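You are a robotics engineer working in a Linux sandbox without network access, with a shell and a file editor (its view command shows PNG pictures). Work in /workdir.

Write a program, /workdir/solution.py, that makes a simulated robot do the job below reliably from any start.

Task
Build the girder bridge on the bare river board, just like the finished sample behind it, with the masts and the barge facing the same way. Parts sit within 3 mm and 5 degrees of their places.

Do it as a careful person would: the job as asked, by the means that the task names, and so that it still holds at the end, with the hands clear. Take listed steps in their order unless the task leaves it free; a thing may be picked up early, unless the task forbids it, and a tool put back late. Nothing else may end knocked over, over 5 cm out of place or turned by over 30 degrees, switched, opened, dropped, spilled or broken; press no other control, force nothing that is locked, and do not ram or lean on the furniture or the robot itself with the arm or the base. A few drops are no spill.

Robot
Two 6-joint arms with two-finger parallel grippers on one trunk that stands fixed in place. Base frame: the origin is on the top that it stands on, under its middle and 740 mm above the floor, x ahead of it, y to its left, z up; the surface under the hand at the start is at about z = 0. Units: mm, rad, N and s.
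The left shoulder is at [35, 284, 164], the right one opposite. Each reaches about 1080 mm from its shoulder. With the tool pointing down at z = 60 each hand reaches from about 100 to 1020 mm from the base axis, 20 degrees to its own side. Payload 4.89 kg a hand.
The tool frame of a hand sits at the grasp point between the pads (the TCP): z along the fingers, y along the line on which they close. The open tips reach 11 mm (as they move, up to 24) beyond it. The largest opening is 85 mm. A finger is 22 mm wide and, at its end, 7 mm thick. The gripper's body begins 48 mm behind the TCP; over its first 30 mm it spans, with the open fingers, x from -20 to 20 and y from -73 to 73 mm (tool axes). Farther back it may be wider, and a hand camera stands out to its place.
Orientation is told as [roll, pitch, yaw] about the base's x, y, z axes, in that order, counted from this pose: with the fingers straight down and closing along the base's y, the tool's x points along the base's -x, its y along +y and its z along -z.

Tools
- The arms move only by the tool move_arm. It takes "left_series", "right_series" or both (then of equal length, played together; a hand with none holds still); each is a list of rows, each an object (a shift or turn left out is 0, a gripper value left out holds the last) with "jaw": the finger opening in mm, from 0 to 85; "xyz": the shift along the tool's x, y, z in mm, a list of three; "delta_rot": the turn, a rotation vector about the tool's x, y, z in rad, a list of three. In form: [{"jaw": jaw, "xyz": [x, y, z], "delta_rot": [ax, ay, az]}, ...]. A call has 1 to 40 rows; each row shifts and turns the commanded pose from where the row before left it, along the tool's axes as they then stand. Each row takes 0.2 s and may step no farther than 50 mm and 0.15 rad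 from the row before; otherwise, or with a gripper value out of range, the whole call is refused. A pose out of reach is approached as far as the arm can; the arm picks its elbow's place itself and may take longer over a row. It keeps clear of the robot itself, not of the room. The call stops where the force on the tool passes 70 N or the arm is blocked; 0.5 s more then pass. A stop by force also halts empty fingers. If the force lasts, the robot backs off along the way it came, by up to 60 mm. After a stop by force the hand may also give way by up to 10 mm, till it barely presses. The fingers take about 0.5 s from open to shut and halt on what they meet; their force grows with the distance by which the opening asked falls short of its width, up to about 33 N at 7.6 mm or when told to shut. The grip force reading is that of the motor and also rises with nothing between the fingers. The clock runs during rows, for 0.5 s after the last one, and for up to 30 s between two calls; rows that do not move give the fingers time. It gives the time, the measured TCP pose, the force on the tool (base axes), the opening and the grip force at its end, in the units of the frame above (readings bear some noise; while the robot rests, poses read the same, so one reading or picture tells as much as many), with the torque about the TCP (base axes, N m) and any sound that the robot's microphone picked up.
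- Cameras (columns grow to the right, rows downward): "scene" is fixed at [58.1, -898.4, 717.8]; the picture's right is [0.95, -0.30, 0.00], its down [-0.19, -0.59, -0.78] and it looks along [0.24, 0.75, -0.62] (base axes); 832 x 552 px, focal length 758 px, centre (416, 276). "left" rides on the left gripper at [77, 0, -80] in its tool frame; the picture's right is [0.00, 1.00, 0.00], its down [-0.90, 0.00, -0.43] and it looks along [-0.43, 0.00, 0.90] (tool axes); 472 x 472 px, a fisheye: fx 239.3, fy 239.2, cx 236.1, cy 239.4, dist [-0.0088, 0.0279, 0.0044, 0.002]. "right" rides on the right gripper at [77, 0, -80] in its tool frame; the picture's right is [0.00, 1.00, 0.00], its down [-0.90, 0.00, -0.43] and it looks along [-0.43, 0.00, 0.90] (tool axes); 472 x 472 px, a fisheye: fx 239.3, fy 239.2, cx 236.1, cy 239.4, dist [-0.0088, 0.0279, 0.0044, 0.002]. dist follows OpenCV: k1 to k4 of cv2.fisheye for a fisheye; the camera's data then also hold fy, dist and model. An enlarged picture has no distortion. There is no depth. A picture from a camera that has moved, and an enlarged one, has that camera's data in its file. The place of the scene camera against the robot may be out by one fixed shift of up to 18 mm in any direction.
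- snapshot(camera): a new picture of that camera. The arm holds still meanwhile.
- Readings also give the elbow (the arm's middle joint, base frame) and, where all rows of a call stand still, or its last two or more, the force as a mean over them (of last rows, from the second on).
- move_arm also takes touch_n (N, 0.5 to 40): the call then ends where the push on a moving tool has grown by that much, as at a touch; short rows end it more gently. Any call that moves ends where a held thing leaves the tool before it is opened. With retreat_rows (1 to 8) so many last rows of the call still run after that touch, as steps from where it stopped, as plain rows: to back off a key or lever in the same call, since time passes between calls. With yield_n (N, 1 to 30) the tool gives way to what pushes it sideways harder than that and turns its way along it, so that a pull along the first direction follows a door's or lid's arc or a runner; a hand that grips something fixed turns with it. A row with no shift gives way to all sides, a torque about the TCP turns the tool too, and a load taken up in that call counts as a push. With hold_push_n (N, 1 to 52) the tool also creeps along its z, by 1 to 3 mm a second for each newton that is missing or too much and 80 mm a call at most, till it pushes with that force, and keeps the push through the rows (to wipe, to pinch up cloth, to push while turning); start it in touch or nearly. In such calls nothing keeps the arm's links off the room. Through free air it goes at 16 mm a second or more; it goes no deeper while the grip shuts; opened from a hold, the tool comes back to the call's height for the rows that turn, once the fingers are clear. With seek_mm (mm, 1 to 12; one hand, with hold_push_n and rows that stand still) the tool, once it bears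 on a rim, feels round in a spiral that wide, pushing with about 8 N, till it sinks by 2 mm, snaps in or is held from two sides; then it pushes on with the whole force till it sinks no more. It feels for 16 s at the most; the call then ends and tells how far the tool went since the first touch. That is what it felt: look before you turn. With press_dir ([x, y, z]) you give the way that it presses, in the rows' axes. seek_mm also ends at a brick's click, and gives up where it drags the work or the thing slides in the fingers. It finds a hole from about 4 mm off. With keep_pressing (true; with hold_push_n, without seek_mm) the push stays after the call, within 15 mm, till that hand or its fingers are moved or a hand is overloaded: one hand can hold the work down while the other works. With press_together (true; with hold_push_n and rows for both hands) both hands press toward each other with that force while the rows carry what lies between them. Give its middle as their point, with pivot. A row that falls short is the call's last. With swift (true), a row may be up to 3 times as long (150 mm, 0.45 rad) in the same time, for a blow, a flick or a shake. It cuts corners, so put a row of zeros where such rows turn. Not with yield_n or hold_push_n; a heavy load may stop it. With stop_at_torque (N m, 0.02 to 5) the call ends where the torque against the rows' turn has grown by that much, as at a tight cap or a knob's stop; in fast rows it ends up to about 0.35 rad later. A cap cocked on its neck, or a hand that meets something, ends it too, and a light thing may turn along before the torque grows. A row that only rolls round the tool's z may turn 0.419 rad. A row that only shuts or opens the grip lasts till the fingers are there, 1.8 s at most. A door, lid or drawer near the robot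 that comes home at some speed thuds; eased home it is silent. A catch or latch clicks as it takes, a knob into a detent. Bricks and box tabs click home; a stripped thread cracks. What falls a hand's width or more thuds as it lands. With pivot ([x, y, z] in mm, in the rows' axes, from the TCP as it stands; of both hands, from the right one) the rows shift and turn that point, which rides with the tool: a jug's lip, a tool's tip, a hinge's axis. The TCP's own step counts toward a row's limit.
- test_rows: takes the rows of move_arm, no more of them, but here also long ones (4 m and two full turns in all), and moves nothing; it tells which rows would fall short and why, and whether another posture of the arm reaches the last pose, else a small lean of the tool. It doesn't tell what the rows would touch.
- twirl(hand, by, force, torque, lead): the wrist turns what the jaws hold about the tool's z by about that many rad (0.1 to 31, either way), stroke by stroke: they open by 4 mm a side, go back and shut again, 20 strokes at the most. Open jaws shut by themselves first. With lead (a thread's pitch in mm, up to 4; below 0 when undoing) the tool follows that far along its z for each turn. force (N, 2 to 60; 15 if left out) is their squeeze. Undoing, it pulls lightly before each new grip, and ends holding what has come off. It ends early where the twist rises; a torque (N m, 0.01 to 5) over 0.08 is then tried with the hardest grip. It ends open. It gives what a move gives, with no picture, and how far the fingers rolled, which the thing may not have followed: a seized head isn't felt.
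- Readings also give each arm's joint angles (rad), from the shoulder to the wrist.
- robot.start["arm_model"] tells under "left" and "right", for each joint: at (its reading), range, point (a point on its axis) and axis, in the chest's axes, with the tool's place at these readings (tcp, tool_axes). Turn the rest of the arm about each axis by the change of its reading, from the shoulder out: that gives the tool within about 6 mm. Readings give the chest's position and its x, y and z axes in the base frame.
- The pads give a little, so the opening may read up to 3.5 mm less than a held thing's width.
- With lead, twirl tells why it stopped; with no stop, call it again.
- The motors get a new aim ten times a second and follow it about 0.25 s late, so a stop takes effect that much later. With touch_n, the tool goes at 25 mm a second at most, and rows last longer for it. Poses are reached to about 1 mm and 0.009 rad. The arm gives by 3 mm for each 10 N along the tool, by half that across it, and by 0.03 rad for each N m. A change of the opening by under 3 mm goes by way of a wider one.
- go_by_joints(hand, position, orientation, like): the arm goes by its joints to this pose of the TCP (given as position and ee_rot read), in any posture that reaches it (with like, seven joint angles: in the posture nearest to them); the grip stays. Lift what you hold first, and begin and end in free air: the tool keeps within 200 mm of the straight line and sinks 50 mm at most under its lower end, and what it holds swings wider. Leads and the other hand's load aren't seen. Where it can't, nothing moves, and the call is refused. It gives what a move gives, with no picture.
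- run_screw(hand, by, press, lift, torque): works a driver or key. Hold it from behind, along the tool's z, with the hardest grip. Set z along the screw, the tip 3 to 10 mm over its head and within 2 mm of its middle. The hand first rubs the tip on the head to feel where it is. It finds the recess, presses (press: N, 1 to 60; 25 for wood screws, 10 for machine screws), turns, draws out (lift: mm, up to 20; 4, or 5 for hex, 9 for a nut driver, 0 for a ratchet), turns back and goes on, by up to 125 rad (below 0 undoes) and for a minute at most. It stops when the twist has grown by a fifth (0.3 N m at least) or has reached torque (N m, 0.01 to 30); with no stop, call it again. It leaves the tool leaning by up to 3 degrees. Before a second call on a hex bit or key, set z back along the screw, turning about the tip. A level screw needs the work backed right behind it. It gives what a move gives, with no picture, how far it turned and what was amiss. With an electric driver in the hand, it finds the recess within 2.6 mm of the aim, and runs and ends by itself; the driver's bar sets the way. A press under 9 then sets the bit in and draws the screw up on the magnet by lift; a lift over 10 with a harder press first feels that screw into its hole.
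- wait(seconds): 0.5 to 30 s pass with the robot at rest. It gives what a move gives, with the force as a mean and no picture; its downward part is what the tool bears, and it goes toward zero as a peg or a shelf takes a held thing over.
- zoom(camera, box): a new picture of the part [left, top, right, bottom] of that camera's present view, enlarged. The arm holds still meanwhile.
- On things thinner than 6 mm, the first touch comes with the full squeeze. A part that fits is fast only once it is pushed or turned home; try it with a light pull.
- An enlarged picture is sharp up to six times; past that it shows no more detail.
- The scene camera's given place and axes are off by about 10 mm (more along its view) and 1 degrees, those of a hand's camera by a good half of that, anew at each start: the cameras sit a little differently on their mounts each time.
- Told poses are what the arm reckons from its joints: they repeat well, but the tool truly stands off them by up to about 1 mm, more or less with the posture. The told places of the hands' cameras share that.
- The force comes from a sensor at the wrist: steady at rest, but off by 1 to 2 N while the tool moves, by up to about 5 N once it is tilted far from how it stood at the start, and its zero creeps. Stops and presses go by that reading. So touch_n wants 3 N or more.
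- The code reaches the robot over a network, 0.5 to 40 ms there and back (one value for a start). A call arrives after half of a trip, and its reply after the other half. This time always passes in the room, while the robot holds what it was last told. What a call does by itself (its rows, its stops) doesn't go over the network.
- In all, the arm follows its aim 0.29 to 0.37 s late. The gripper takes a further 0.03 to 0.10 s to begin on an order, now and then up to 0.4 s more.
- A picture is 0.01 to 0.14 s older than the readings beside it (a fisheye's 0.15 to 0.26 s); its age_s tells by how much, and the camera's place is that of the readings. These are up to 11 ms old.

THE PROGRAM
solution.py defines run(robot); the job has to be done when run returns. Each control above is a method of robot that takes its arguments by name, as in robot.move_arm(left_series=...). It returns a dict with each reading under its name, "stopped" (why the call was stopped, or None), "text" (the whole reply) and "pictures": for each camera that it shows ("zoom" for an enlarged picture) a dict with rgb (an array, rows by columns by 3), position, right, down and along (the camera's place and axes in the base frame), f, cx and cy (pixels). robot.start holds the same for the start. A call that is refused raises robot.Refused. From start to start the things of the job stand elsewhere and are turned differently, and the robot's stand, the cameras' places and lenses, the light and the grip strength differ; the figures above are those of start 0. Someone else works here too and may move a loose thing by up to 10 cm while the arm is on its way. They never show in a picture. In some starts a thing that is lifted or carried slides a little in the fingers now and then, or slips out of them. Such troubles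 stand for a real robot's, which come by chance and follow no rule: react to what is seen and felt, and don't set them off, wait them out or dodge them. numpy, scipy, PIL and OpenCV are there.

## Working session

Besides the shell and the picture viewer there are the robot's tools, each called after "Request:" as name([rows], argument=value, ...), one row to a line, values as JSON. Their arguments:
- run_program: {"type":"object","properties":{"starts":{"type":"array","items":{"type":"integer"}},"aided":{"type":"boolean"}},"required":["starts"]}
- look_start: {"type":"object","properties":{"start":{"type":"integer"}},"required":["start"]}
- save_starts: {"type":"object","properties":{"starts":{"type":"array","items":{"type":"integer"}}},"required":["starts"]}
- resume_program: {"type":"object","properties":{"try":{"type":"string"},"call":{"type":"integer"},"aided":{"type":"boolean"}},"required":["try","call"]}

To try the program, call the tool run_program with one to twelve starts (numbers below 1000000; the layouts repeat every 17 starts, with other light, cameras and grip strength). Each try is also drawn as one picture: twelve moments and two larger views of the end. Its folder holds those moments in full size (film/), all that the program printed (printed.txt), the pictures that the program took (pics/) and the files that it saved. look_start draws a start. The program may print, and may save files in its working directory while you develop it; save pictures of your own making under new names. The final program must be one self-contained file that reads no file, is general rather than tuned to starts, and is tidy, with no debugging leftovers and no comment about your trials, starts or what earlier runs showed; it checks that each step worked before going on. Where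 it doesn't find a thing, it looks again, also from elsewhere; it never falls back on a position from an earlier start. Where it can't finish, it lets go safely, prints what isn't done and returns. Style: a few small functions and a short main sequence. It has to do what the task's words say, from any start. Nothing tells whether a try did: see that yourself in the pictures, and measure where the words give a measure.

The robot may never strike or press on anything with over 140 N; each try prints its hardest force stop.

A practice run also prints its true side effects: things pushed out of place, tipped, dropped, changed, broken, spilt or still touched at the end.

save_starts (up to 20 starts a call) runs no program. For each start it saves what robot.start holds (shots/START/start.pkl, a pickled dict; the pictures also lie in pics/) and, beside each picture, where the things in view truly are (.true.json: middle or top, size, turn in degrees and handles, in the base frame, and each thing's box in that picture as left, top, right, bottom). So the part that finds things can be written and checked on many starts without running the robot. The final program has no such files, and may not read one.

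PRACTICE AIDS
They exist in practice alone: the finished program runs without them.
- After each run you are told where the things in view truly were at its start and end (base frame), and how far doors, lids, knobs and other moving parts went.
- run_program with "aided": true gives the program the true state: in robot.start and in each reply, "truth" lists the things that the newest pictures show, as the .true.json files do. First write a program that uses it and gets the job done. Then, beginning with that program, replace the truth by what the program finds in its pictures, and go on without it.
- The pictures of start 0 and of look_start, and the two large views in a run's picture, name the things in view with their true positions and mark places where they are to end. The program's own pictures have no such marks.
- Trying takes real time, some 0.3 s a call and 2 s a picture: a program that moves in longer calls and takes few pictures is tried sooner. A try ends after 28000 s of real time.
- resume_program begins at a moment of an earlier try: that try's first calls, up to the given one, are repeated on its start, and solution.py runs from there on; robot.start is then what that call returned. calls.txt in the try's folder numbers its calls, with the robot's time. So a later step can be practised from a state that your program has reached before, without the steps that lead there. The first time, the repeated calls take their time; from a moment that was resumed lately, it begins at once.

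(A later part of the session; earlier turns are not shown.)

```bash
cd /workdir; cat src/p5_bench.py src/p6_survey.py
```

```text
# ---------------------------------------------------------------- the bench

FOOT = Shape([post(62, 230), post(78, 30)], piece=100)
TRUNK = Shape([post(70, 130)], piece=100)
UNSEEN = Shape([box((150, 600), (680 * s, 1500 * s), (0, 320), "") for s in both(1)], piece=1000)
CRUISE = 100


class Relief:
    """How high things stand over the table, each made wider by a margin."""

    def __init__(self, bodies, margin):
        heights = np.zeros((1500, 1000), np.float32)
        solids = [apply(T, points) for shape, T in bodies for points, _ in shape.solids]
        for points in sorted(solids, key=lambda points: points[:, 2].max()):
            cv2.fillConvexPoly(heights, cv2.convexHull(self.cells(points)), points[:, 2].max())
        self.heights = cv2.dilate(heights, cv2.getStructuringElement(cv2.MORPH_ELLIPSE, (margin | 1,) * 2))

    @staticmethod
    def cells(points):
        return np.rint(points[:, :2] / 2 + (400, 750)).astype(np.int32).clip(0, (999, 1499))

    def over(self, points):
        """How high things stand over each point."""
        return self.heights[tuple(self.cells(points).T[::-1])] - points[:, 2]

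    def rise(self, points):
        """How far points have to go up to be clear."""
        return self.over(points).max()

    def headroom(self, points):
        """How far points have to go up to be well clear, also of things that may have been moved."""
        return max(self.rise(points) + CLEARANCE, CRUISE - points[:, 2].min())


class Bench:
    """The table: what is known to stand on it, and the ways of the hands over it.

    A part is in one of the places, or loose, or lost; the trimmings are the sample's barge and masts.
    Nothing may reach past x = back.
    """

    def __init__(self, robot):
        self.hands = left, right = Hand(robot, "left"), Hand(robot, "right")
        left.other, right.other = right, left
        self.board, self.sample = Part(BOARD, seat=pose()), Part(SAMPLE)
        self.places, self.loose, self.lost, self.trimmings = design(self.board), [], [], []
        self.active, self.back = self.hands[0], 580
        self.setbacks, self.chance = 0, np.random.default_rng(0)

    @property
    def built(self):
        return [place for place in self.places if place.T is not None]

    def bodies(self, *skip):
        parts = [self.board, self.sample, *self.trimmings, *self.places, *self.loose]
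        return ([(part.kind.shape, part.T) for part in parts if part.T is not None and part not in skip]
                + [(FOOT, pose(*hand.base[:2])) for hand in self.hands] + [(TRUNK, pose())])

    def relief(self, margin, *skip):
        """What the hands keep clear of: all that is known, and the back of the table far to either side."""
        unseen = [] if self.board.T is None else [(UNSEEN, pose(*self.board.T[:2, 3]))]
        return Relief(self.bodies(*skip) + unseen, margin)

    def whim(self):
        """A random cost that grows with the setbacks, so that what failed is not simply done again."""
        return min(self.setbacks, 6) * self.chance.random()

    def seated(self, place, T):
        distance, angle = gap(self.board.T @ place.seat, T)
        return distance < 2.5 and angle < 0.07

    def admit(self, kind, T):
        """Note a part that was seen at a pose."""
        for place, yaw in itertools.product(self.places, kind.yaws):
            if place.kind is kind and place.T is None and self.seated(place, T @ pose(yaw=yaw)):
                place.T = T @ pose(yaw=yaw)
                return
        on_table = tilt_of(T) < 0.06 and T[2, 3] < 2
        self.loose.append(Part(kind, pose(*T[:2, 3], 0, yaw_of(T)) if on_table else T))

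    def lose(self, part):
        """Note that a part is not where it was."""
        note("  lost", part.kind.name, show(part.T))
        self.lost.append(Part(part.kind, part.T))
        if part in self.loose:
            self.loose.remove(part)
        part.T = None

    def spots(self, step):
        """Points on the part of the table that the hands work over."""
        x, y = self.board.T[:2, 3]
        return np.array([(u, v, 0) for u in np.arange(130, x + 220, step) for v in y + np.arange(-400, 401, step)
                         if np.hypot(u, v) > 240])

    def raised(self, hand, T):
        return pose(z=max(self.relief(24).headroom(hand.outline(T)), 0)) @ T

    def withdraw(self, hand):
        """Lift an empty hand clear of everything and open it."""
        hand.go(self.raised(hand, hand.T), step=20)
        hand.set_jaw(WIDE_OPEN)

    def high_routes(self, hand, goal):
        """Ways up, across and down to a goal: a level one, and one that is no higher than it has to be."""
        way, relief = hand.arc(hand.T, goal), self.relief(24)
        for T in way[1:]:
            T[0, 3] -= max(0, hand.outline(T)[:, 0].max() - self.back)
        heights = np.array(way)[:, 2, 3]
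        needed = heights + [relief.headroom(hand.outline(T)) for T in way]
        return [[pose(z=max(lift, 0)) @ T for lift, T in zip(levels - heights, way)] + [goal]
                for levels in (max(*needed, *heights[[0, -1]]), ndimage.maximum_filter1d(needed, 5))]

    def low_routes(self, hand, goal):
        """Ways that keep a load just clear of what it passes, the shortest and lowest first."""
        relief, clearance = self.relief(10), hand.clearance
        direct = hand.arc(hand.T, goal, 14)
        middle, routes = direct[len(direct) // 2], []
        vias = [pose(*(spot - middle[:3, 3])[:2]) @ middle for spot in self.spots(70)]
        for via in [middle] + [via for via in vias if gap(via, middle)[0] < 280 and hand.reaches(via)]:
            way = hand.arc(hand.T, via, 14) + hand.arc(via, goal, 14)[1:]
            clouds = [hand.outline(T) for T in way]
            if max(cloud[:, 0].max() for cloud in clouds) < self.back + 10:
                needed = [T[2, 3] + relief.rise(cloud) + clearance for T, cloud in zip(way, clouds)]
                lifts = ndimage.maximum_filter1d(needed, 3) - [T[2, 3] for T in way]
                heights = lifts + [cloud[:, 2].min() for cloud in clouds]
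                routes.append(((heights + 15).sum(), [pose(z=lift) @ T for lift, T in zip(lifts, way)] + [goal]))
        return [route for _, route in sorted(routes, key=lambda rated: rated[0])[:3]]

    def steer(self, hand, goal):
        """Bring a hand to a pose; tells whether there was a way."""
        if gap(hand.T, hand.rest(620))[0] < 20:
            hand.go(hand.rest(400))
        for route in (self.low_routes(hand, goal) if hand.load else []) + self.high_routes(hand, goal):
            if hand.can_go(route):
                hand.go(*route, step=16 if hand.load else 45)
                return True
        hand.failures.append(goal)
        return False

    def park(self, hand):
        if gap(hand.T, hand.rest(620))[0] > 20:
            if not self.steer(hand, hand.rest(400)):
                raise Trouble(f"the {hand.side} arm does not get out of the way")
            hand.go(hand.rest(620))

    def gets_to(self, grip, T):
        """Whether the robot itself finds a way to a grip on a part at T."""
        hand, tool = grip.hand, T @ grip.tool
        if hand.reluctance(tool) < np.inf:
            self.park(hand.other)
            if not hand.load:
                hand.set_jaw(grip.opening)
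            if any(hand.can_go([*route, tool]) for route in self.high_routes(hand, T @ grip.hover)):
                return True
            hand.failures.append(tool)
        return False

    def nearest(self, point):
        """The hand to send to a point; the one at work is preferred."""
        return min(self.hands, key=lambda hand: np.linalg.norm(point - hand.base) - 300 * (hand is self.active))

    def travel(self, hand, goal):
        """Give a hand the table to itself and bring it to a pose; tells whether it could."""
        if not hand.reaches(goal) or hand.outline(goal)[:, 0].max() > self.back:
            return False
        self.park(hand.other)
        self.active = hand
        return self.steer(hand, goal)

    def views(self, hand, vantages, points, count):
        """Views of points from so many of the vantages, each raised till it is clear."""
        views = []
        for T in vantages:
            if len(views) < count and self.travel(hand, self.raised(hand, T)):
                views.append(hand.look(points))
        return views

    def views_round(self, aim, half, stances, count):
        """Views of the surroundings of a point from so many stances: distance, yaw and pitch."""
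        first, views = self.nearest(aim), []
        for hand in (first, first.other):
            if 2 * len(views) < count:
                vantages = [hand.facing(aim, *stance) for stance in stances]
                views += self.views(hand, vantages, around(aim, half), count - len(views))
        return views


# ---------------------------------------------------------------- getting to know the table

ALL_ROUND = [(330, yaw, pitch) for yaw, pitch in
             ((0, 0.43), (0, -0.2), (1.2, -0.1), (2.3, -0.1), (-1.2, -0.1), (-2.3, -0.1), (3, 0.1),
              (0.6, 0.1), (-0.6, 0.1), (0, 0.8))]


def around(point, half):
    return point + box(both(half), both(half), (0, 1), "")[0]


def corners(part, margin=8):
    shape = part.kind.shape
    return apply(part.T, box(*np.transpose([shape.low - margin, shape.high + margin]), "")[0])


def standing(part):
    return bool(tilt_of(part.T) < 0.02 and part.T[2, 3] < 2)


def find_board(bench, turn):
    views = []
    for hand in bench.hands:
        for y in hand.outward * np.array([600, 200]):
            views += bench.views(hand, [pose(400, y, 400, turn, 0.3) @ DOWN], around((350, y, 0), 330), 1)
    for poses in guesses(BOARD, pose(), views, bench.bodies(bench.board), (400, 0), (300, 900)):
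        return poses[0][1]
    raise Trouble("the river board is not found")


def tune_camera(bench, hand):
    """Calibrate a hand's camera on the board, and tell the board's two ends apart."""
    board, views = bench.board, []
    for along, *stance in ((-110, 220, 0, 0), (110, 220, 0, 0), (90, 260, 1.3, 0), (-90, 260, 1.3, 0),
                           (0, 330, 0, 0.4), (-90, 260, -1.3, 0), (90, 260, -1.3, 0), (110, 320, -0.6, -0.25),
                           (-110, 320, -0.6, -0.25), (-110, 320, 0.6, -0.25), (110, 320, 0.6, -0.25)):
        aim = apply(board.T, (along, 0, 0))
        views += bench.views(hand, [hand.facing(aim, *stance)], around(aim, 120), 1)
    if len(views) < 3:
        raise Trouble(f"the {hand.side} camera does not get to see the board")
    for _ in range(2):
        board.T = calibrate(hand, board.T, views)
        found = best_of(fit(BOARD.shape, board.T @ pose(yaw=yaw), views, [], leeway(BOARD.shape, 1))
                        for yaw in (0, np.pi))
        board.T = found.T
    note("tuned", hand.side, len(views), show(board.T), found.match)
    if found.match < GOOD_MATCH:
        raise Trouble(f"the {hand.side} camera does not make out the board")


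def read_sample(bench, turn):
    """Find the sample, and turn the places of the masts and the barge as it shows them."""
    behind, sample, views = bench.board.T[:3, 3] + (330, 0, 60), bench.sample, []
    for aim in behind + np.outer(both(100), (0, 1, 0)):
        views += bench.views_round(aim, 170, [(420, turn, -0.2), (420, turn, -0.45)], 1)
    sample.T = find(SAMPLE, views, bench.bodies(sample), behind, 150)
    if sample.T is None:
        raise Trouble("the finished sample is not found")
    bench.back = corners(sample, 0)[:, 0].max() - 5
    bench.trimmings = []
    for place in bench.places:
        if place.kind in (BARGE, MAST):
            shape, shown = place.kind.shape, sample.T @ ON_PLINTH @ place.seat
            stances = [(280, turn + yaw, -0.3) for yaw in (-0.4, 0.4, 0)]
            views = bench.views_round(apply(shown, shape.middle), 70, stances, 2)
            yaws = np.arange(0, 2 * np.pi, np.pi if place.kind is BARGE else np.pi / 2)
            fits = [fit(shape, shown @ pose(yaw=yaw), views, bench.bodies(), leeway(shape, 1)) for yaw in yaws]
            note("sample", place.kind.name, np.array([(f.match, f.evidence) for f in fits]).T.ravel())
            best = np.argmax([found.evidence * (1 if yaw else 1.3) for found, yaw in zip(fits, yaws)])
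            if fits[best].match < GOOD_MATCH:
                raise Trouble(f"the sample's {place.kind.name} is not made out")
            place.seat = place.seat @ pose(yaw=yaws[best])
            bench.trimmings.append(Part(place.kind, fits[best].T))


def remeasure(bench, part, views, slack):
    """Correct a part's pose from views; tells whether they show it there."""
    play = leeway(part.kind.shape, slack, level=tilt_of(part.T) < 0.02)
    found = fit(part.kind.shape, part.T, views, bench.bodies(part), play)
    note("  remeasure", part.kind.name, show(found.T), found.match)
    if found.match > GOOD_MATCH:
        part.T = found.T
    return found.match > GOOD_MATCH


def measure_bridge(bench, views, reach=0):
    """Correct the poses of the board and all on it; with a reach, it is sought if it has moved."""
    parts, start = [bench.board, *bench.built], bench.board.T
    others = bench.bodies(*parts)
    bridge = assembly("bridge", [(part.kind.shape, inv(start) @ part.T) for part in parts])
    found = fit(bridge.shape, start, views, others, leeway(bridge.shape, 3))
    note("  bridge", show(found.T), found.match)
    if found.match < CLEAR_MATCH:
        options = [fit(bridge.shape, start, views, others, leeway(bridge.shape, slack)).T for slack in (3, 7, 14)]
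        options += [find(bridge, views, others, start[:3, 3], reach)] if reach else []
        found = best_of(fit(bridge.shape, T, views, others, leeway(bridge.shape, 2)) for T in options if T is not None)
        note("  bridge again", show(found.T), found.match)
    if found.match < GOOD_MATCH:
        raise Trouble("the river board is not where it was")
    for part in parts:
        part.T = found.T @ inv(start) @ part.T


def check(bench, parts, views):
    """Of the parts that the views should show, note those that are not there, or face another way, as lost."""
    for part in list(parts):
        others, shape, built = bench.bodies(part), part.kind.shape, part in bench.places
        showing = [view for view in views if view.shows(part, others)]
        if showing:
            if built and part.kind in (BARGE, MAST):
                found = turned_right(part.kind, part.T, views, others)
            else:
                found = fit(shape, part.T, showing, others, leeway(shape, 1.5))
            note("  check", part.kind.name, len(showing), found.match, dd(inv(part.T) @ found.T)[[0, 1, 2, 5]])
            if found.match < CHANCE_MATCH or gap(found.T, part.T)[0] > 4 or built and not bench.seated(part, found.T):
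                bench.lose(part)


def inspect(bench):
    """Look the bridge and its neighbours over."""
    views = []
    for along in both(95):
        views += bench.views_round(apply(bench.board.T, (along, 0, 50)), 130, ALL_ROUND[1:], 4)
    measure_bridge(bench, views, 130)
    check(bench, bench.built + bench.loose, views)


def missing(bench, kind):
    return (sum(place.kind is kind and place.T is None for place in bench.places)
            - sum(part.kind is kind for part in bench.loose))


def take_stock(bench, looker, turn):
    """Look over the whole table, with one hand or else the nearer, for the parts that are missing."""
    views = []
    spots = bench.board.T[:3, 3] + np.outer(np.arange(-450, 451, 150), (0, 1, 0))
    for spot in spots[::-int(bench.active.outward)]:
        for ahead, pitch in ((-110, 0.6), (190, 0.05)):
            aim, hand = spot + (ahead, 0, 0), looker or bench.nearest(spot)
            views += bench.views(hand, [hand.facing(aim, 500, turn, pitch)], around(aim, 200), 1)
    check(bench, bench.loose, views)
    for kind in KINDS:
        for _ in range(missing(bench, kind)):
            T = find(kind, views, bench.bodies(), bench.board.T[:3, 3] + (50, 0, 0), (350, 530))
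            note("  stock", kind.name, T is not None and show(T))
            if T is not None:
                bench.admit(kind, T)


def seek(bench, part):
    """Look for a lost part where it was last, then farther afield."""
    last, fits = np.r_[apply(part.T, part.kind.shape.middle)[:2], 0], []
    spots = sorted(bench.spots(20), key=lambda spot: np.linalg.norm(spot - last))
    while spots and not any(found.match > FAIR_MATCH for found in fits):
        aim = spots[0] + (0, 0, 20)
        views = bench.views_round(aim, 150, ALL_ROUND, 6)
        check(bench, bench.loose, views)
        fits.append(locate(part, views, bench.bodies(), aim, 170))
        spots = [spot for spot in spots if len(fits) < 7 and abs(spot - aim).max() > 160]
    if best_of(fits).match > GOOD_MATCH:
        bench.admit(part.kind, best_of(fits).T)


def gather(bench):
    """Find out where every part is that is lost or has not been seen yet."""
    while bench.lost:
        if missing(bench, bench.lost[0].kind) > 0:
            seek(bench, bench.lost[0])
        del bench.lost[0]
    for looker in (None, *bench.hands):
        if any(missing(bench, kind) > 0 for kind in KINDS):
            take_stock(bench, looker, bench.chance.uniform(-0.5, 0.5) if looker else 0)


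def survey(bench):
    """Find the board, calibrate the cameras and read the sample; after a setback, from elsewhere."""
    turn = 0.3 * (bench.setbacks % 3)
    bench.board.T = find_board(bench, turn)
    for hand in bench.hands[::-1]:
        tune_camera(bench, hand)
    read_sample(bench, turn)
```

```bash
cd /workdir; cat src/p7_grips.py src/p9_main.py
```

```text
# ---------------------------------------------------------------- choosing a grip

@dataclass
class Grip:
    """A way for a hand to hold a part: tool is the TCP's pose in the part's frame."""
    hand: Hand
    part: Part
    tool: np.ndarray
    width: float
    cost: float = 0.0
    spare: float = 12.0

    @property
    def opening(self):
        return round(self.width + self.spare)

    def hover(self):
        """The pose, back along the fingers, in which their tips are clear of the part."""
        nearest = apply(inv(self.tool), self.part.kind.shape.mids)[:, 2].min()
        return self.tool @ pose(z=nearest - tip_length(self.opening) - 12)

    def sweep(self):
        """Points all through the open gripper as it comes in, and on its tips once they are closed."""
        tips = box(both(11), both(self.width / 2 + 7.5), [tip_length(self.width)], "")[0]
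        way = [apply(T, hull(self.opening)) for T in (self.hover, (self.hover + self.tool) / 2, self.tool)]
        return np.vstack([*way, apply(self.tool, tips)])

    def cloud(self, T):
        """The sweep and points round the wrist, with the part at T."""
        return np.vstack([apply(T, self.sweep), self.hand.wrist(T @ self.tool)])

    def clear_of(self, other):
        """Whether the fingers, open or closed, keep off those of another grip on the part."""
        points = apply(inv(self.tool), np.vstack([other.sweep, apply(other.tool, hull(round(other.width)))]))
        return all(fingers(width).distances(points).min() > 2.5 for width in (self.opening, round(self.width)))

    def fits(self):
        """Whether the open fingers pass the part itself."""
        points = apply(inv(self.tool), self.part.kind.shape.mids)
        return min(fingers(self.opening).distances(points + (0, 0, back)).min() for back in (0, 15, 30)) > 2


def grip_of(hand):
    return Grip(hand, hand.load, inv(hand.held), hand.width + 1)


def grips(hand, part):
    """The grips from above."""
    for rank, (x, z, yaw, width) in enumerate(part.kind.grips):
        for flip, lean in itertools.product((0, np.pi), (0, 0.3, -0.3, 0.55, -0.55)):
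            tips = pose(x, 0, z + 11 * abs(np.sin(lean)), yaw + flip, lean) @ DOWN
            for spare, cost in ((12, 0), (6, 10)):
                yield Grip(hand, part, tips @ pose(z=-tip_length(width)), width, rank + 15 * abs(lean) + cost, spare)


def pinches(hand, part):
    """The grips on a part that lies anyhow, with the fingers pointing more or less down."""
    for rank, (point, axis, width) in enumerate(part.kind.pinches):
        across = (pose(yaw=np.pi / 2), pose(), pose(roll=np.pi / 2))[axis]
        for flip, turn in itertools.product((0, np.pi), np.radians(np.arange(0, 360, 10))):
            middle = pose(*point) @ across @ pose(pitch=turn) @ pose(yaw=flip)
            lean = tilt_of(part.T @ middle @ DOWN)
            if lean < 1.05:
                for aside, depth in itertools.product((0, 5, -5, 8, -8), (8, 5, 3, 2, 1, 0)):
                    cost = rank / 2 + 4 * lean + abs(aside) / 4 + (8 - depth) / 2
                    tool = middle @ pose(aside, 0, depth - tip_length(width))
                    yield Grip(hand, part, tool, width, cost, min(width + 2, 12))


def nudges(hand, part, tip, cost):
    """The closed fingers with their lowest edge at a point."""
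    for yaw, lean in itertools.product(np.arange(12) * np.pi / 6, (0, 0.4, -0.4, 0.7, -0.7)):
        tool = pose(*tip, yaw, lean) @ DOWN @ pose(11 * np.sign(lean), 0, -tip_length(0))
        yield Grip(hand, part, inv(part.T) @ tool, 0, cost + 15 * abs(lean), 0)


def pushes(hand, part, direction):
    """The closed fingers behind a part that is to go in a direction."""
    points = apply(part.T, part.kind.shape.filling)
    in_line = points[np.argsort(abs(np.cross(direction, points - points.mean(0))[:, 2]))[:25]]
    x, y, z = in_line[np.argmin(in_line @ direction)]
    for behind, height in itertools.product((6, 11, 15, 21, 27), (points[:, 2].min() + 1, z - 5)):
        if height < points[:, 2].min() + 30:
            yield from nudges(hand, part, (x, y, height) - behind * direction, behind / 4)


def presses(hand, part):
    """The closed fingers on the level places and the ridges of a part."""
    shape, rays = part.kind.shape, unit(np.vstack([ring(0, 0, -500, radius) for radius in (1, 3, 5, 12)]))
    points = apply(part.T, shape.filling[::6])
    for point in points:
        tops = point[2] + 500 - shape.cast(part.T, point + (0, 0, 500), rays)[0]
        if tops.max() < tops[:-12].max() + 1.2:
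            off_centre, tall = np.linalg.norm((point - points.mean(0))[:2]), tops.max() - points[:, 2].min()
            yield from nudges(hand, part, (*point[:2], tops.max()), 6 + off_centre / 4 + max(tall - 24, 0) / 3)


def clearances(bench, *skip):
    return [(bench.relief(margin, *skip), cost) for margin, cost in ((14, 0), (8, 3), (3, 12))]


def hindrance(bench, reliefs, grip, T):
    """What speaks against holding a part at T with a grip; infinite where that cannot be done."""
    if not all(grip.hand.reaches(tool) for tool in (T @ grip.tool, pose(z=110) @ T @ grip.hover)):
        return np.inf
    cloud = grip.cloud(T)
    if cloud[:, 0].max() > bench.back - 4:
        return np.inf
    tightness = next((cost for relief, cost in reliefs if relief.rise(cloud) < 0.3), np.inf)
    return tightness + grip.hand.reluctance(T @ grip.tool)


def ranked(bench, options, extra_cost):
    """The grips that can be done, from the least cost in all upward."""
    queue = []
    for cost, i, grip in sorted((grip.cost + 2 * (grip.hand is not bench.active) + bench.whim(), i, grip)
                                for i, grip in enumerate(options)):
        while len(queue) > 40 or queue and queue[0][0] < cost:
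            yield heapq.heappop(queue)[2]
        if (total := cost + extra_cost(replace(grip))) < np.inf:
            heapq.heappush(queue, (total, i, grip))
    yield from (grip for *_, grip in sorted(queue))


def attainable(bench, grip, *poses):
    """Whether the hand gets to the part where it is, and at other poses."""
    return all(bench.gets_to(grip, T) for T in (grip.part.T, *poses))


def direct_grips(bench, parts, goal):
    """The grips on one of the parts with which it can also be set down at a goal, the best first."""
    reliefs = {part: clearances(bench, part) for part in parts}

    def extra_cost(grip):
        part = grip.part
        return (hindrance(bench, reliefs[part], grip, part.T) + gap(goal, part.T)[0] / 500
                + min(hindrance(bench, reliefs[part], grip, goal @ pose(yaw=yaw)) for yaw in part.kind.yaws))

    return ranked(bench, (grip for part in parts for hand in bench.hands for grip in grips(hand, part)), extra_cost)


def can_stand(grip):
    """Whether the part can be set upright on the table with this grip."""
    return tilt_of(grip.tool @ DOWN) < 1.05 and grip.sweep[:, 2].min() > 0.5


def takeovers(held):
    """The other hand's grips from above that keep clear of the hand that holds a part."""
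    for grip in sorted(grips(held.hand.other, held.part), key=lambda grip: grip.cost):
        if grip.clear_of(held) and held.clear_of(grip):
            yield grip


def any_grip(bench, part):
    """The best grip for setting a part upright elsewhere, with one hand or else with two, or None."""
    reliefs = clearances(bench, part)
    T = part.T if standing(part) else pose(z=-1.4) @ part.T

    def picking(grip):
        cost = hindrance(bench, reliefs, grip, T)
        return cost if cost < np.inf and grip.fits() else np.inf

    def alone(grip):
        return picking(grip) + 4 * tilt_of(grip.tool @ DOWN) if can_stand(grip) else np.inf

    def passed_on(grip):
        cost = picking(grip)
        return cost + next((taken.cost / 2 for taken in takeovers(grip)), np.inf) if cost < np.inf else cost

    for kinds, cost in [(grips, alone)] * standing(part) + [(pinches, alone), (pinches, passed_on)]:
        for grip in ranked(bench, (grip for hand in bench.hands for grip in kinds(hand, part)), cost):
            if attainable(bench, grip):
                return grip


def ways_out(bench, part):
    """The level shifts along which a part slides freely to where it has more room, the best first."""
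    others, points, ways = bench.bodies(part), apply(part.T, part.kind.shape.core), []
    crowds, floor = [Relief(others, margin) for margin in (20, 45, 80)], min(gaps(points, others).min(), 0) - 1.2

    def crowding(shift):
        return np.mean([crowd.over(points + shift) > 3 for crowd in crowds])

    for direction in np.array(ring(0, 0, 0, 1, 16)) @ pose(yaw=np.pi / 16 - yaw_of(bench.board.T))[:3, :3]:
        shifts = np.outer(np.arange(5, 81, 5), direction)
        free = gaps(np.vstack(points + shifts[:, None]), others).reshape(len(shifts), -1).min(1) > floor
        ways += [(crowding(shift) + np.linalg.norm(shift) / 400, shift) for shift in shifts[free.cumprod() > 0][4::2]]
    return [shift for cost, shift in sorted(ways, key=lambda way: way[0] + bench.whim() / 30) if cost < crowding(0)]


def sliding(bench, part):
    """A nudge and a shift with which a part can be slid into the open, or None."""
    reliefs = clearances(bench, part)

    def usable(options):
        return [nudge for nudge in options if hindrance(bench, reliefs, replace(nudge), part.T) < np.inf]

    on_top = usable(nudge for hand in bench.hands for nudge in presses(hand, part))
    for shift in ways_out(bench, part)[:6]:
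        behind = usable(nudge for hand in bench.hands for nudge in pushes(hand, part, unit(shift)))
        options = on_top + [nudge for nudge in behind if nudge.fits()]
        way = [pose(*share * shift) @ part.T for share in (0, 0.5, 1)]
        for nudge in ranked(bench, options, lambda grip: max(hindrance(bench, reliefs, grip, T) for T in way)):
            if attainable(bench, nudge, way[-1]):
                return nudge, shift


# ---------------------------------------------------------------- the job

MOST_STEPS, MOST_SETBACKS = 60, 16


def lay_down(bench, hand):
    """Lower the load as it is held, over the bare table if there is room, and let go."""
    relief, here = bench.relief(20), (hand.T @ hand.held)[:3, 3]
    grounded = [pose(*(spot - here)[:2], -hand.outline(hand.T)[:, 2].min()) @ hand.T
                for spot in sorted(bench.spots(40), key=lambda spot: np.linalg.norm(spot - here))]
    with contextlib.suppress(Trouble):
        any(relief.rise(hand.outline(T)) < 1 and bench.travel(hand, pose(z=50) @ T) for T in grounded)
    hand.move(pose(z=-hand.outline(hand.T)[:, 2].min() - 5) @ hand.T, step=4, touch_n=6)
    bench.lost.append(Part(hand.load.kind, hand.T @ hand.held))
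    release(hand)


def free_hands(bench):
    """Leave both hands empty, open and clear of everything."""
    for hand in bench.hands:
        hand.refresh()
    if all(hand.holding for hand in bench.hands):
        release(bench.active)
    for hand in sorted(bench.hands, key=lambda hand: hand.holding):
        if hand.holding:
            with contextlib.suppress(Trouble):
                set_aside(bench, hand)
    for hand in bench.hands:
        if hand.holding:
            lay_down(bench, hand)
        elif hand.load:
            bench.lost.append(Part(hand.load.kind, hand.T @ hand.held))
            hand.load = None
        bench.withdraw(hand)


def advance(bench):
    """Do the next thing that can be done; tells whether nothing is left."""
    gather(bench)
    checkpoint(bench)
    strays = [part for part in bench.loose if not standing(part)]
    ready = [place for place in bench.places if place.T is None and all(
        support.T is not None for support in place.supports) and any(part.kind is place.kind for part in bench.loose)]
    if strays:
        move_aside(bench, strays[bench.setbacks % len(strays)])
    elif ready:
        build(bench, ready[0])
    else:
        inspect(bench)
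    return not (strays or ready or bench.lost)


def run(robot):
    bench = Bench(robot)
    surveyed, shaken = False, False
    surveyed = bool(_RESUME)
    for _ in range(MOST_STEPS):
        try:
            if shaken:
                free_hands(bench)
            if not surveyed:
                survey(bench)
            elif shaken:
                inspect(bench)
            surveyed, shaken = True, False
            if advance(bench):
                break
        except (Trouble, robot.Refused) as trouble:
            print(f"Setback: {trouble}.")
            note("TROUBLE", trouble)
            bench.setbacks, shaken = bench.setbacks + 1, True
            if bench.setbacks > MOST_SETBACKS:
                break
    with contextlib.suppress(Trouble, robot.Refused):
        free_hands(bench)
        for hand in bench.hands:
            bench.park(hand)
    undone = [place.kind.name for place in bench.places if place.T is None]
    print(f"Not in place: {', '.join(undone)}." if undone else "The bridge is built.")
```

```bash
cd /workdir; cat src/p8_job.py
```

```text
# ---------------------------------------------------------------- picking up

def look_at(bench, hand, part, tool, count=2):
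    """Views of a part from either side of a pose of the tool, or else from farther off."""
    near = [tool @ pose(*offset) for offset in ((0, 60), (0, -60), (50, 0), (-50, 0), (0, 0))]
    far = [hand.facing(apply(part.T, part.kind.shape.middle), *stance) for stance in ALL_ROUND]
    return bench.views(hand, near + far, corners(part, 25), count)


def clasp(grip):
    """From where the hand hovers, close it on the part."""
    hand, part = grip.hand, grip.part
    tool = part.T @ grip.tool
    hand.failures.append(tool)
    hand.settle(part.T @ grip.hover)
    hand.go(tool, step=5, touch_n=8)
    hand.settle(tool)
    hand.set_jaw(0)
    note("  grip", dd(inv(tool) @ hand.T), hand.width, hand.force)
    if not -4 < hand.width - grip.width < 2.5:
        hand.set_jaw(grip.opening)
        hand.go(part.T @ grip.hover)
        raise Trouble(f"the fingers missed the {part.kind.name}")
    hand.failures.pop()
    uncentred = untwist(inv(hand.T) @ tool) * (1, 0, 1, 0, 1, 0)
    hand.load, hand.held = part, twist(uncentred) @ inv(grip.tool)


def draw_out(bench, hand):
    """Draw the load out from under whatever hangs over it."""
    relief = bench.relief(1)
    load, gripper = apply(hand.T @ hand.held, hand.load.kind.shape.mids), apply(hand.T, hull(round(hand.width)))
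    if relief.rise(load) > 10:
        for shift in np.vstack([ring(0, 0, 2, distance, 16) for distance in range(5, 100, 5)]):
            if relief.rise(load + shift) < 8 and relief.rise(gripper + shift) < 0:
                note("  draw out", shift)
                return hand.go(pose(*(shift + 4 * unit(shift) * (1, 1, 0))) @ hand.T, step=5, touch_n=15)


def approach(bench, grip):
    """Make sure that a part lies as it did, and bring the hand over it."""
    hand, part = grip.hand, grip.part
    note("pick", part.kind.name, hand.side, show(part.T), "cost", grip.cost, "lean", tilt_of(part.T @ grip.tool @ DOWN))
    hand.set_jaw(grip.opening)
    views = look_at(bench, hand, part, part.T @ grip.tool)
    found = turned_right(part.kind, part.T, views, bench.bodies(part), level=standing(part))
    note("  found", show(found.T), found.match)
    if found.match > GOOD_MATCH:
        if gap(found.T, part.T)[1] > 0.25:
            bench.loose.remove(part)
            bench.admit(part.kind, found.T)
            raise Trouble(f"the {part.kind.name} faces another way than it seemed to")
        part.T = found.T
        if not bench.travel(hand, part.T @ grip.hover):
            raise Trouble(f"the {hand.side} hand does not get to the {part.kind.name}")
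        view = hand.look(corners(part))
        if remeasure(bench, part, [view], 2) and remeasure(bench, part, [*views, view], 1):
            return
    bench.lose(part)
    raise Trouble(f"the {part.kind.name} is no longer there")


def pick(bench, grip):
    approach(bench, grip)
    clasp(grip)
    bench.loose.remove(grip.part)
    draw_out(bench, grip.hand)


def slide(bench, nudge, shift):
    """Push a part along, or press lightly on it and drag it; it is looked for anew afterwards."""
    hand, part, beside = nudge.hand, nudge.part, nudge.fits()
    approach(bench, nudge)
    tool = part.T @ nudge.tool
    note("  slide", shift, beside, show(tool))
    hand.failures.append(tool)
    if beside:
        hand.go(tool, step=5, touch_n=6)
        hand.move(pose(*shift) @ tool, step=3, touch_n=6)
    else:
        hand.move(tool @ pose(z=6), step=2, touch_n=4)
        hand.move(pose(*shift) @ hand.T, step=5, hold_push_n=3.5, press_dir=(-hand.T[2, :3]).tolist())
    part.T = pose(*shift) @ part.T
    bench.lose(part)
    hand.go(hand.T @ inv(nudge.tool) @ nudge.hover, step=10)
    bench.withdraw(hand)


def measure_load(bench, hand, view):
    """Find how the load lies in the fingers; it has to fit clearly better to count as shifted or swung."""
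    view, shape, others = replace(view, blocking=view.blocking[:-1]), hand.load.kind.shape, bench.bodies()
    starts = [view.tool @ pose(z=slid) @ hand.held for slid in np.arange(0, hand.clearance - 4, 6)]
    best = None
    for shift, swing, lead in ((0.03, 0.004, 0), (0.5, 0.004, 0.03), (0.5, 0.03, 0.06), (7, 0.15, 0.08)):
        play = np.array([shift, 0.4, 3, 0.005, swing, 0.005])
        rough = [fit(shape, start, [view], others, play, view.tool).T for start in starts]
        found = best_of(fit(shape, start, [view], others, play / 3, view.tool) for start in rough)
        note("  load", dd(inv(view.tool) @ found.T @ inv(hand.held)), found.match, found.evidence)
        if not best or found.match >= best.match + lead and found.evidence > best.evidence:
            best = found
    if best.match < GOOD_MATCH:
        raise Trouble(f"the {hand.load.kind.name} is not as it should be in the hand")
    hand.held = inv(view.tool) @ best.T


# ---------------------------------------------------------------- setting down

HOVER, LAST_STRETCH = 19, 11


def carry(bench, hand, goal):
    """Bring the load to just above a goal, allowing for how it has slid on the way."""
    if not bench.travel(hand, pose(z=hand.clearance + 8) @ goal @ inv(hand.held)):
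        raise Trouble(f"the {hand.side} hand does not get there with the {hand.load.kind.name}")
    measure_load(bench, hand, hand.look(corners(Part(hand.load.kind, hand.T @ hand.held), 20)))
    hand.go(pose(z=HOVER) @ goal @ inv(hand.held), step=10)


def height_over(hand, goal):
    return (hand.T @ hand.held - goal)[2, 3]


def lower(hand, goal):
    """Let the load down gently on a goal, till it meets something."""
    hand.settle(pose(z=LAST_STRETCH) @ goal @ inv(hand.held))
    note("  settled", dd(inv(goal) @ hand.T @ hand.held), hand.force)
    stopped = hand.move(pose(z=-LAST_STRETCH - 7) @ hand.T, step=1, touch_n=8)
    note("  down", dd(inv(goal) @ hand.T @ hand.held), hand.force, bool(stopped))
    if not stopped or not hand.holding:
        raise Trouble(f"the {hand.load.kind.name} has left the fingers or meets nothing")


def release(hand, peel=0.0):
    """Let go of the load and draw the fingers back; a slight turn first peels off a part that clings to a pad."""
    grip, part = grip_of(hand), hand.T @ hand.held
    hand.set_jaw(min(grip.opening, WIDE_OPEN))
    hand.load = None
    if peel:
        hand.move(hand.T @ pose(yaw=peel), touch_n=8)
    hand.go(part @ grip.hover, step=15)


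def free_spot(bench, grip):
    """A pose on the bare table for the load, from which it can go on to one of its places, or None."""
    hand, part = grip.hand, grip.part
    here, reliefs, roomy = hand.T @ hand.held, clearances(bench)[:1], bench.relief(30)
    goal = next(bench.board.T @ place.seat for place in bench.places if place.kind is part.kind and place.T is None)

    def effort(T):
        distance, angle = gap(hand.T, T @ grip.tool)
        return distance + 40 * angle + gap(T, goal)[0] / 2

    poses = [pose(*spot, yaw) for spot in bench.spots(40) for yaw in np.arange(12) * np.pi / 6
             if np.linalg.norm((spot - here[:3, 3])[:2]) > 70]
    free = (T for T in sorted(poses, key=effort) if roomy.rise(apply(T, part.kind.shape.mids)) < 1
            and hindrance(bench, reliefs, grip, T) < np.inf)
    free = list(itertools.islice(free, 200))
    handy = (T for T in free[::8] if any(direct_grips(bench, [Part(part.kind, T)], goal)))
    return next((T for T in itertools.chain(handy, free) if bench.gets_to(grip, T)), None)


def meetings(bench, held, taken):
    """Poses of a part in the air at which two hands can both hold it, over the barest places first."""
    relief, shape = bench.relief(70), held.part.kind.shape
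    giving, taking = held.tool[:3, 2], taken.tool[:3, 2]
    turn = Rotation.align_vectors([(0, taken.hand.outward, 0), (0, 0, -1)],
                                  unit(np.array([giving - taking, giving + taking - taken.tool[:3, 0] / 20])))[0]
    spots = sorted(bench.spots(70), key=lambda spot: relief.rise(spot[None]) + abs(spot[1]) / 5 + 20 * bench.whim())
    for spot in spots:
        for pitch, yaw in itertools.product((0, 0.7, -0.7), (0, 0.5, -0.5)):
            T = pose(*spot, yaw, pitch) @ twist(np.r_[0, 0, 0, turn.as_rotvec()]) @ pose(*-shape.middle)
            cloud = np.vstack([held.cloud(T), taken.cloud(T), apply(T, shape.mids)])
            T[2, 3] += relief.headroom(cloud)
            if cloud[:, 0].max() < bench.back and all(
                    grip.hand.reaches(T @ grip.hover @ pose(z=on)) for grip in (held, taken) for on in both(50)):
                yield T
                break


def hand_over(bench, giver):
    """Pass the load to the other hand, which takes it with a grip from above; gives that hand."""
    held, taker, part = grip_of(giver), giver.other, giver.load
    for taken in itertools.islice(takeovers(held), 4):
        taker.set_jaw(taken.opening)
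        for T in itertools.islice(meetings(bench, held, taken), 3):
            note("  meeting", show(T), taken.cost)
            if bench.travel(giver, T @ held.tool) and bench.steer(taker, T @ taken.hover @ pose(z=-40)):
                measure_load(bench, giver, giver.look(corners(Part(part.kind, T), 20)))
                part.T = giver.T @ giver.held
                view, others = taker.look(corners(part)), [(fingers(round(giver.width)), giver.T)]
                found = fit(part.kind.shape, part.T, [view], others, np.repeat([0.7, 0.01], 3))
                note("  offered", dd(inv(part.T) @ found.T), found.match)
                if found.match < CHANCE_MATCH:
                    raise Trouble(f"the {part.kind.name} is not offered as it should be")
                part.T = found.T
                clasp(taken)
                release(giver)
                giver.go(giver.T @ pose(z=-50))
                return taker
    raise Trouble(f"the {part.kind.name} cannot be passed to the other hand")


def set_aside(bench, hand):
    """Stand the load on a free spot of the table."""
    if not can_stand(grip_of(hand)):
        hand = hand_over(bench, hand)
    part, goal = hand.load, free_spot(bench, grip_of(hand))
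    if goal is None:
        raise Trouble(f"there is no room for the {part.kind.name}")
    note("  aside", show(goal))
    carry(bench, hand, goal)
    lower(hand, goal)
    part.T = goal
    bench.loose.append(part)
    release(hand)
    if not remeasure(bench, part, look_at(bench, hand, part, hand.T), 3):
        bench.lose(part)
        raise Trouble(f"the {part.kind.name} does not stand where it was put")


def move_aside(bench, part):
    """Stand a part on a free spot; if it is hemmed in, it is slid out, or else a neighbour goes first."""
    def distance(other):
        return part.kind.shape.distances(apply(inv(part.T) @ other.T, other.kind.shape.core)).min()

    neighbours = [other for other in sorted(bench.loose, key=distance) if distance(other) < 80]
    for other in neighbours:
        if grip := any_grip(bench, other):
            pick(bench, grip)
            return set_aside(bench, grip.hand)
        if way := sliding(bench, other):
            return slide(bench, *way)
    raise Trouble(f"the fingers do not get at the {part.kind.name}")


# ---------------------------------------------------------------- building

def measure_site(bench, place, views):
    """Measure the parts that carry a place; gives the pose that their pegs ask for."""
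    measure_bridge(bench, views)
    for support in place.supports:
        remeasure(bench, support, views, 0.7)
    holes = np.array([(x, y, 0.0) for x, y in place.kind.holes])
    T = place.supports[0].T @ inv(place.supports[0].seat) @ place.seat
    misses = []
    for hole in apply(place.seat, holes):
        under = min(place.supports, key=lambda support: np.linalg.norm(support.seat[:3, 3] - hole))
        misses.append(apply(inv(T) @ under.T @ inv(under.seat), hole))
    misses = misses - holes
    return T @ pose(*misses.mean(0), np.cross(holes, misses)[:, 2].sum() / ((holes ** 2).sum() + 1))


def best_turn(bench, grip, goal):
    """Of the turns that leave a part as it is, the one with which it is best set down at a goal."""
    reliefs = clearances(bench, grip.part)
    return min((pose(yaw=yaw) for yaw in grip.part.kind.yaws), key=lambda turn: hindrance(
        bench, reliefs, grip, goal @ turn) + gap(grip.part.T, goal @ turn)[1] / 2)


def check_way(bench, hand, start, end):
    """Make sure that the loose parts between two poses stand where they were."""
    count = int(gap(start, end)[0] / 280) + 1
    views = []
    for share in (np.arange(count) + 0.5) / count:
        aim = (start + share * (end - start))[:3, 3] * (1, 1, 0)
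        vantages = [hand.facing(aim, 450, yaw_of(hand.T @ DOWN) * turned, 0.3) for turned in (1, 0)]
        views += bench.views(hand, vantages, around(aim, 190), 1)
    check(bench, bench.loose, views)
    if bench.lost:
        raise Trouble(f"a {bench.lost[0].kind.name} has been moved")


def put(bench, hand, place, turn, views):
    """Bring the load over its pegs and down onto them."""
    goal = measure_site(bench, place, views)
    carry(bench, hand, goal @ turn)
    for _ in range(3):
        view = hand.look(corners(Part(place.kind, goal), 15))
        measure_load(bench, hand, view)
        goal = measure_site(bench, place, [*views, view])
        lower(hand, goal @ turn)
        if height_over(hand, goal) > 2:
            hand.feel_in()
            note("  felt", dd(inv(goal @ turn) @ hand.T @ hand.held), hand.force)
        if height_over(hand, goal) < 2:
            place.T = goal
            return release(hand, peel=0.08 * (place.kind is BARGE))
        hand.go(pose(z=HOVER - height_over(hand, goal)) @ hand.T, step=10)
    raise Trouble(f"the {place.kind.name} does not go onto its pegs")


def build(bench, place):
    """Fill a place, or else bring a part for it to where it can be taken."""
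    goal, parts = bench.board.T @ place.seat, [part for part in bench.loose if part.kind is place.kind]
    options = ((grip, best_turn(bench, grip, goal)) for grip in direct_grips(bench, parts, goal))
    grip, turn = next(((grip, turn) for grip, turn in options if attainable(bench, grip, goal @ turn)), (None, None))
    if grip is None:
        return move_aside(bench, parts[bench.setbacks % len(parts)])
    hand = grip.hand
    views = look_at(bench, hand, Part(place.kind, goal), goal @ turn @ grip.tool)
    check_way(bench, hand, goal, grip.part.T)
    pick(bench, grip)
    put(bench, hand, place, turn, views)
    seen = remeasure(bench, place, look_at(bench, hand, place, hand.T, 1), 2)
    note("  placed", dd(inv(bench.board.T @ place.seat) @ place.T))
    if not seen or not bench.seated(place, place.T):
        bench.lose(place)
        raise Trouble(f"the {place.kind.name} does not sit in its place")
```

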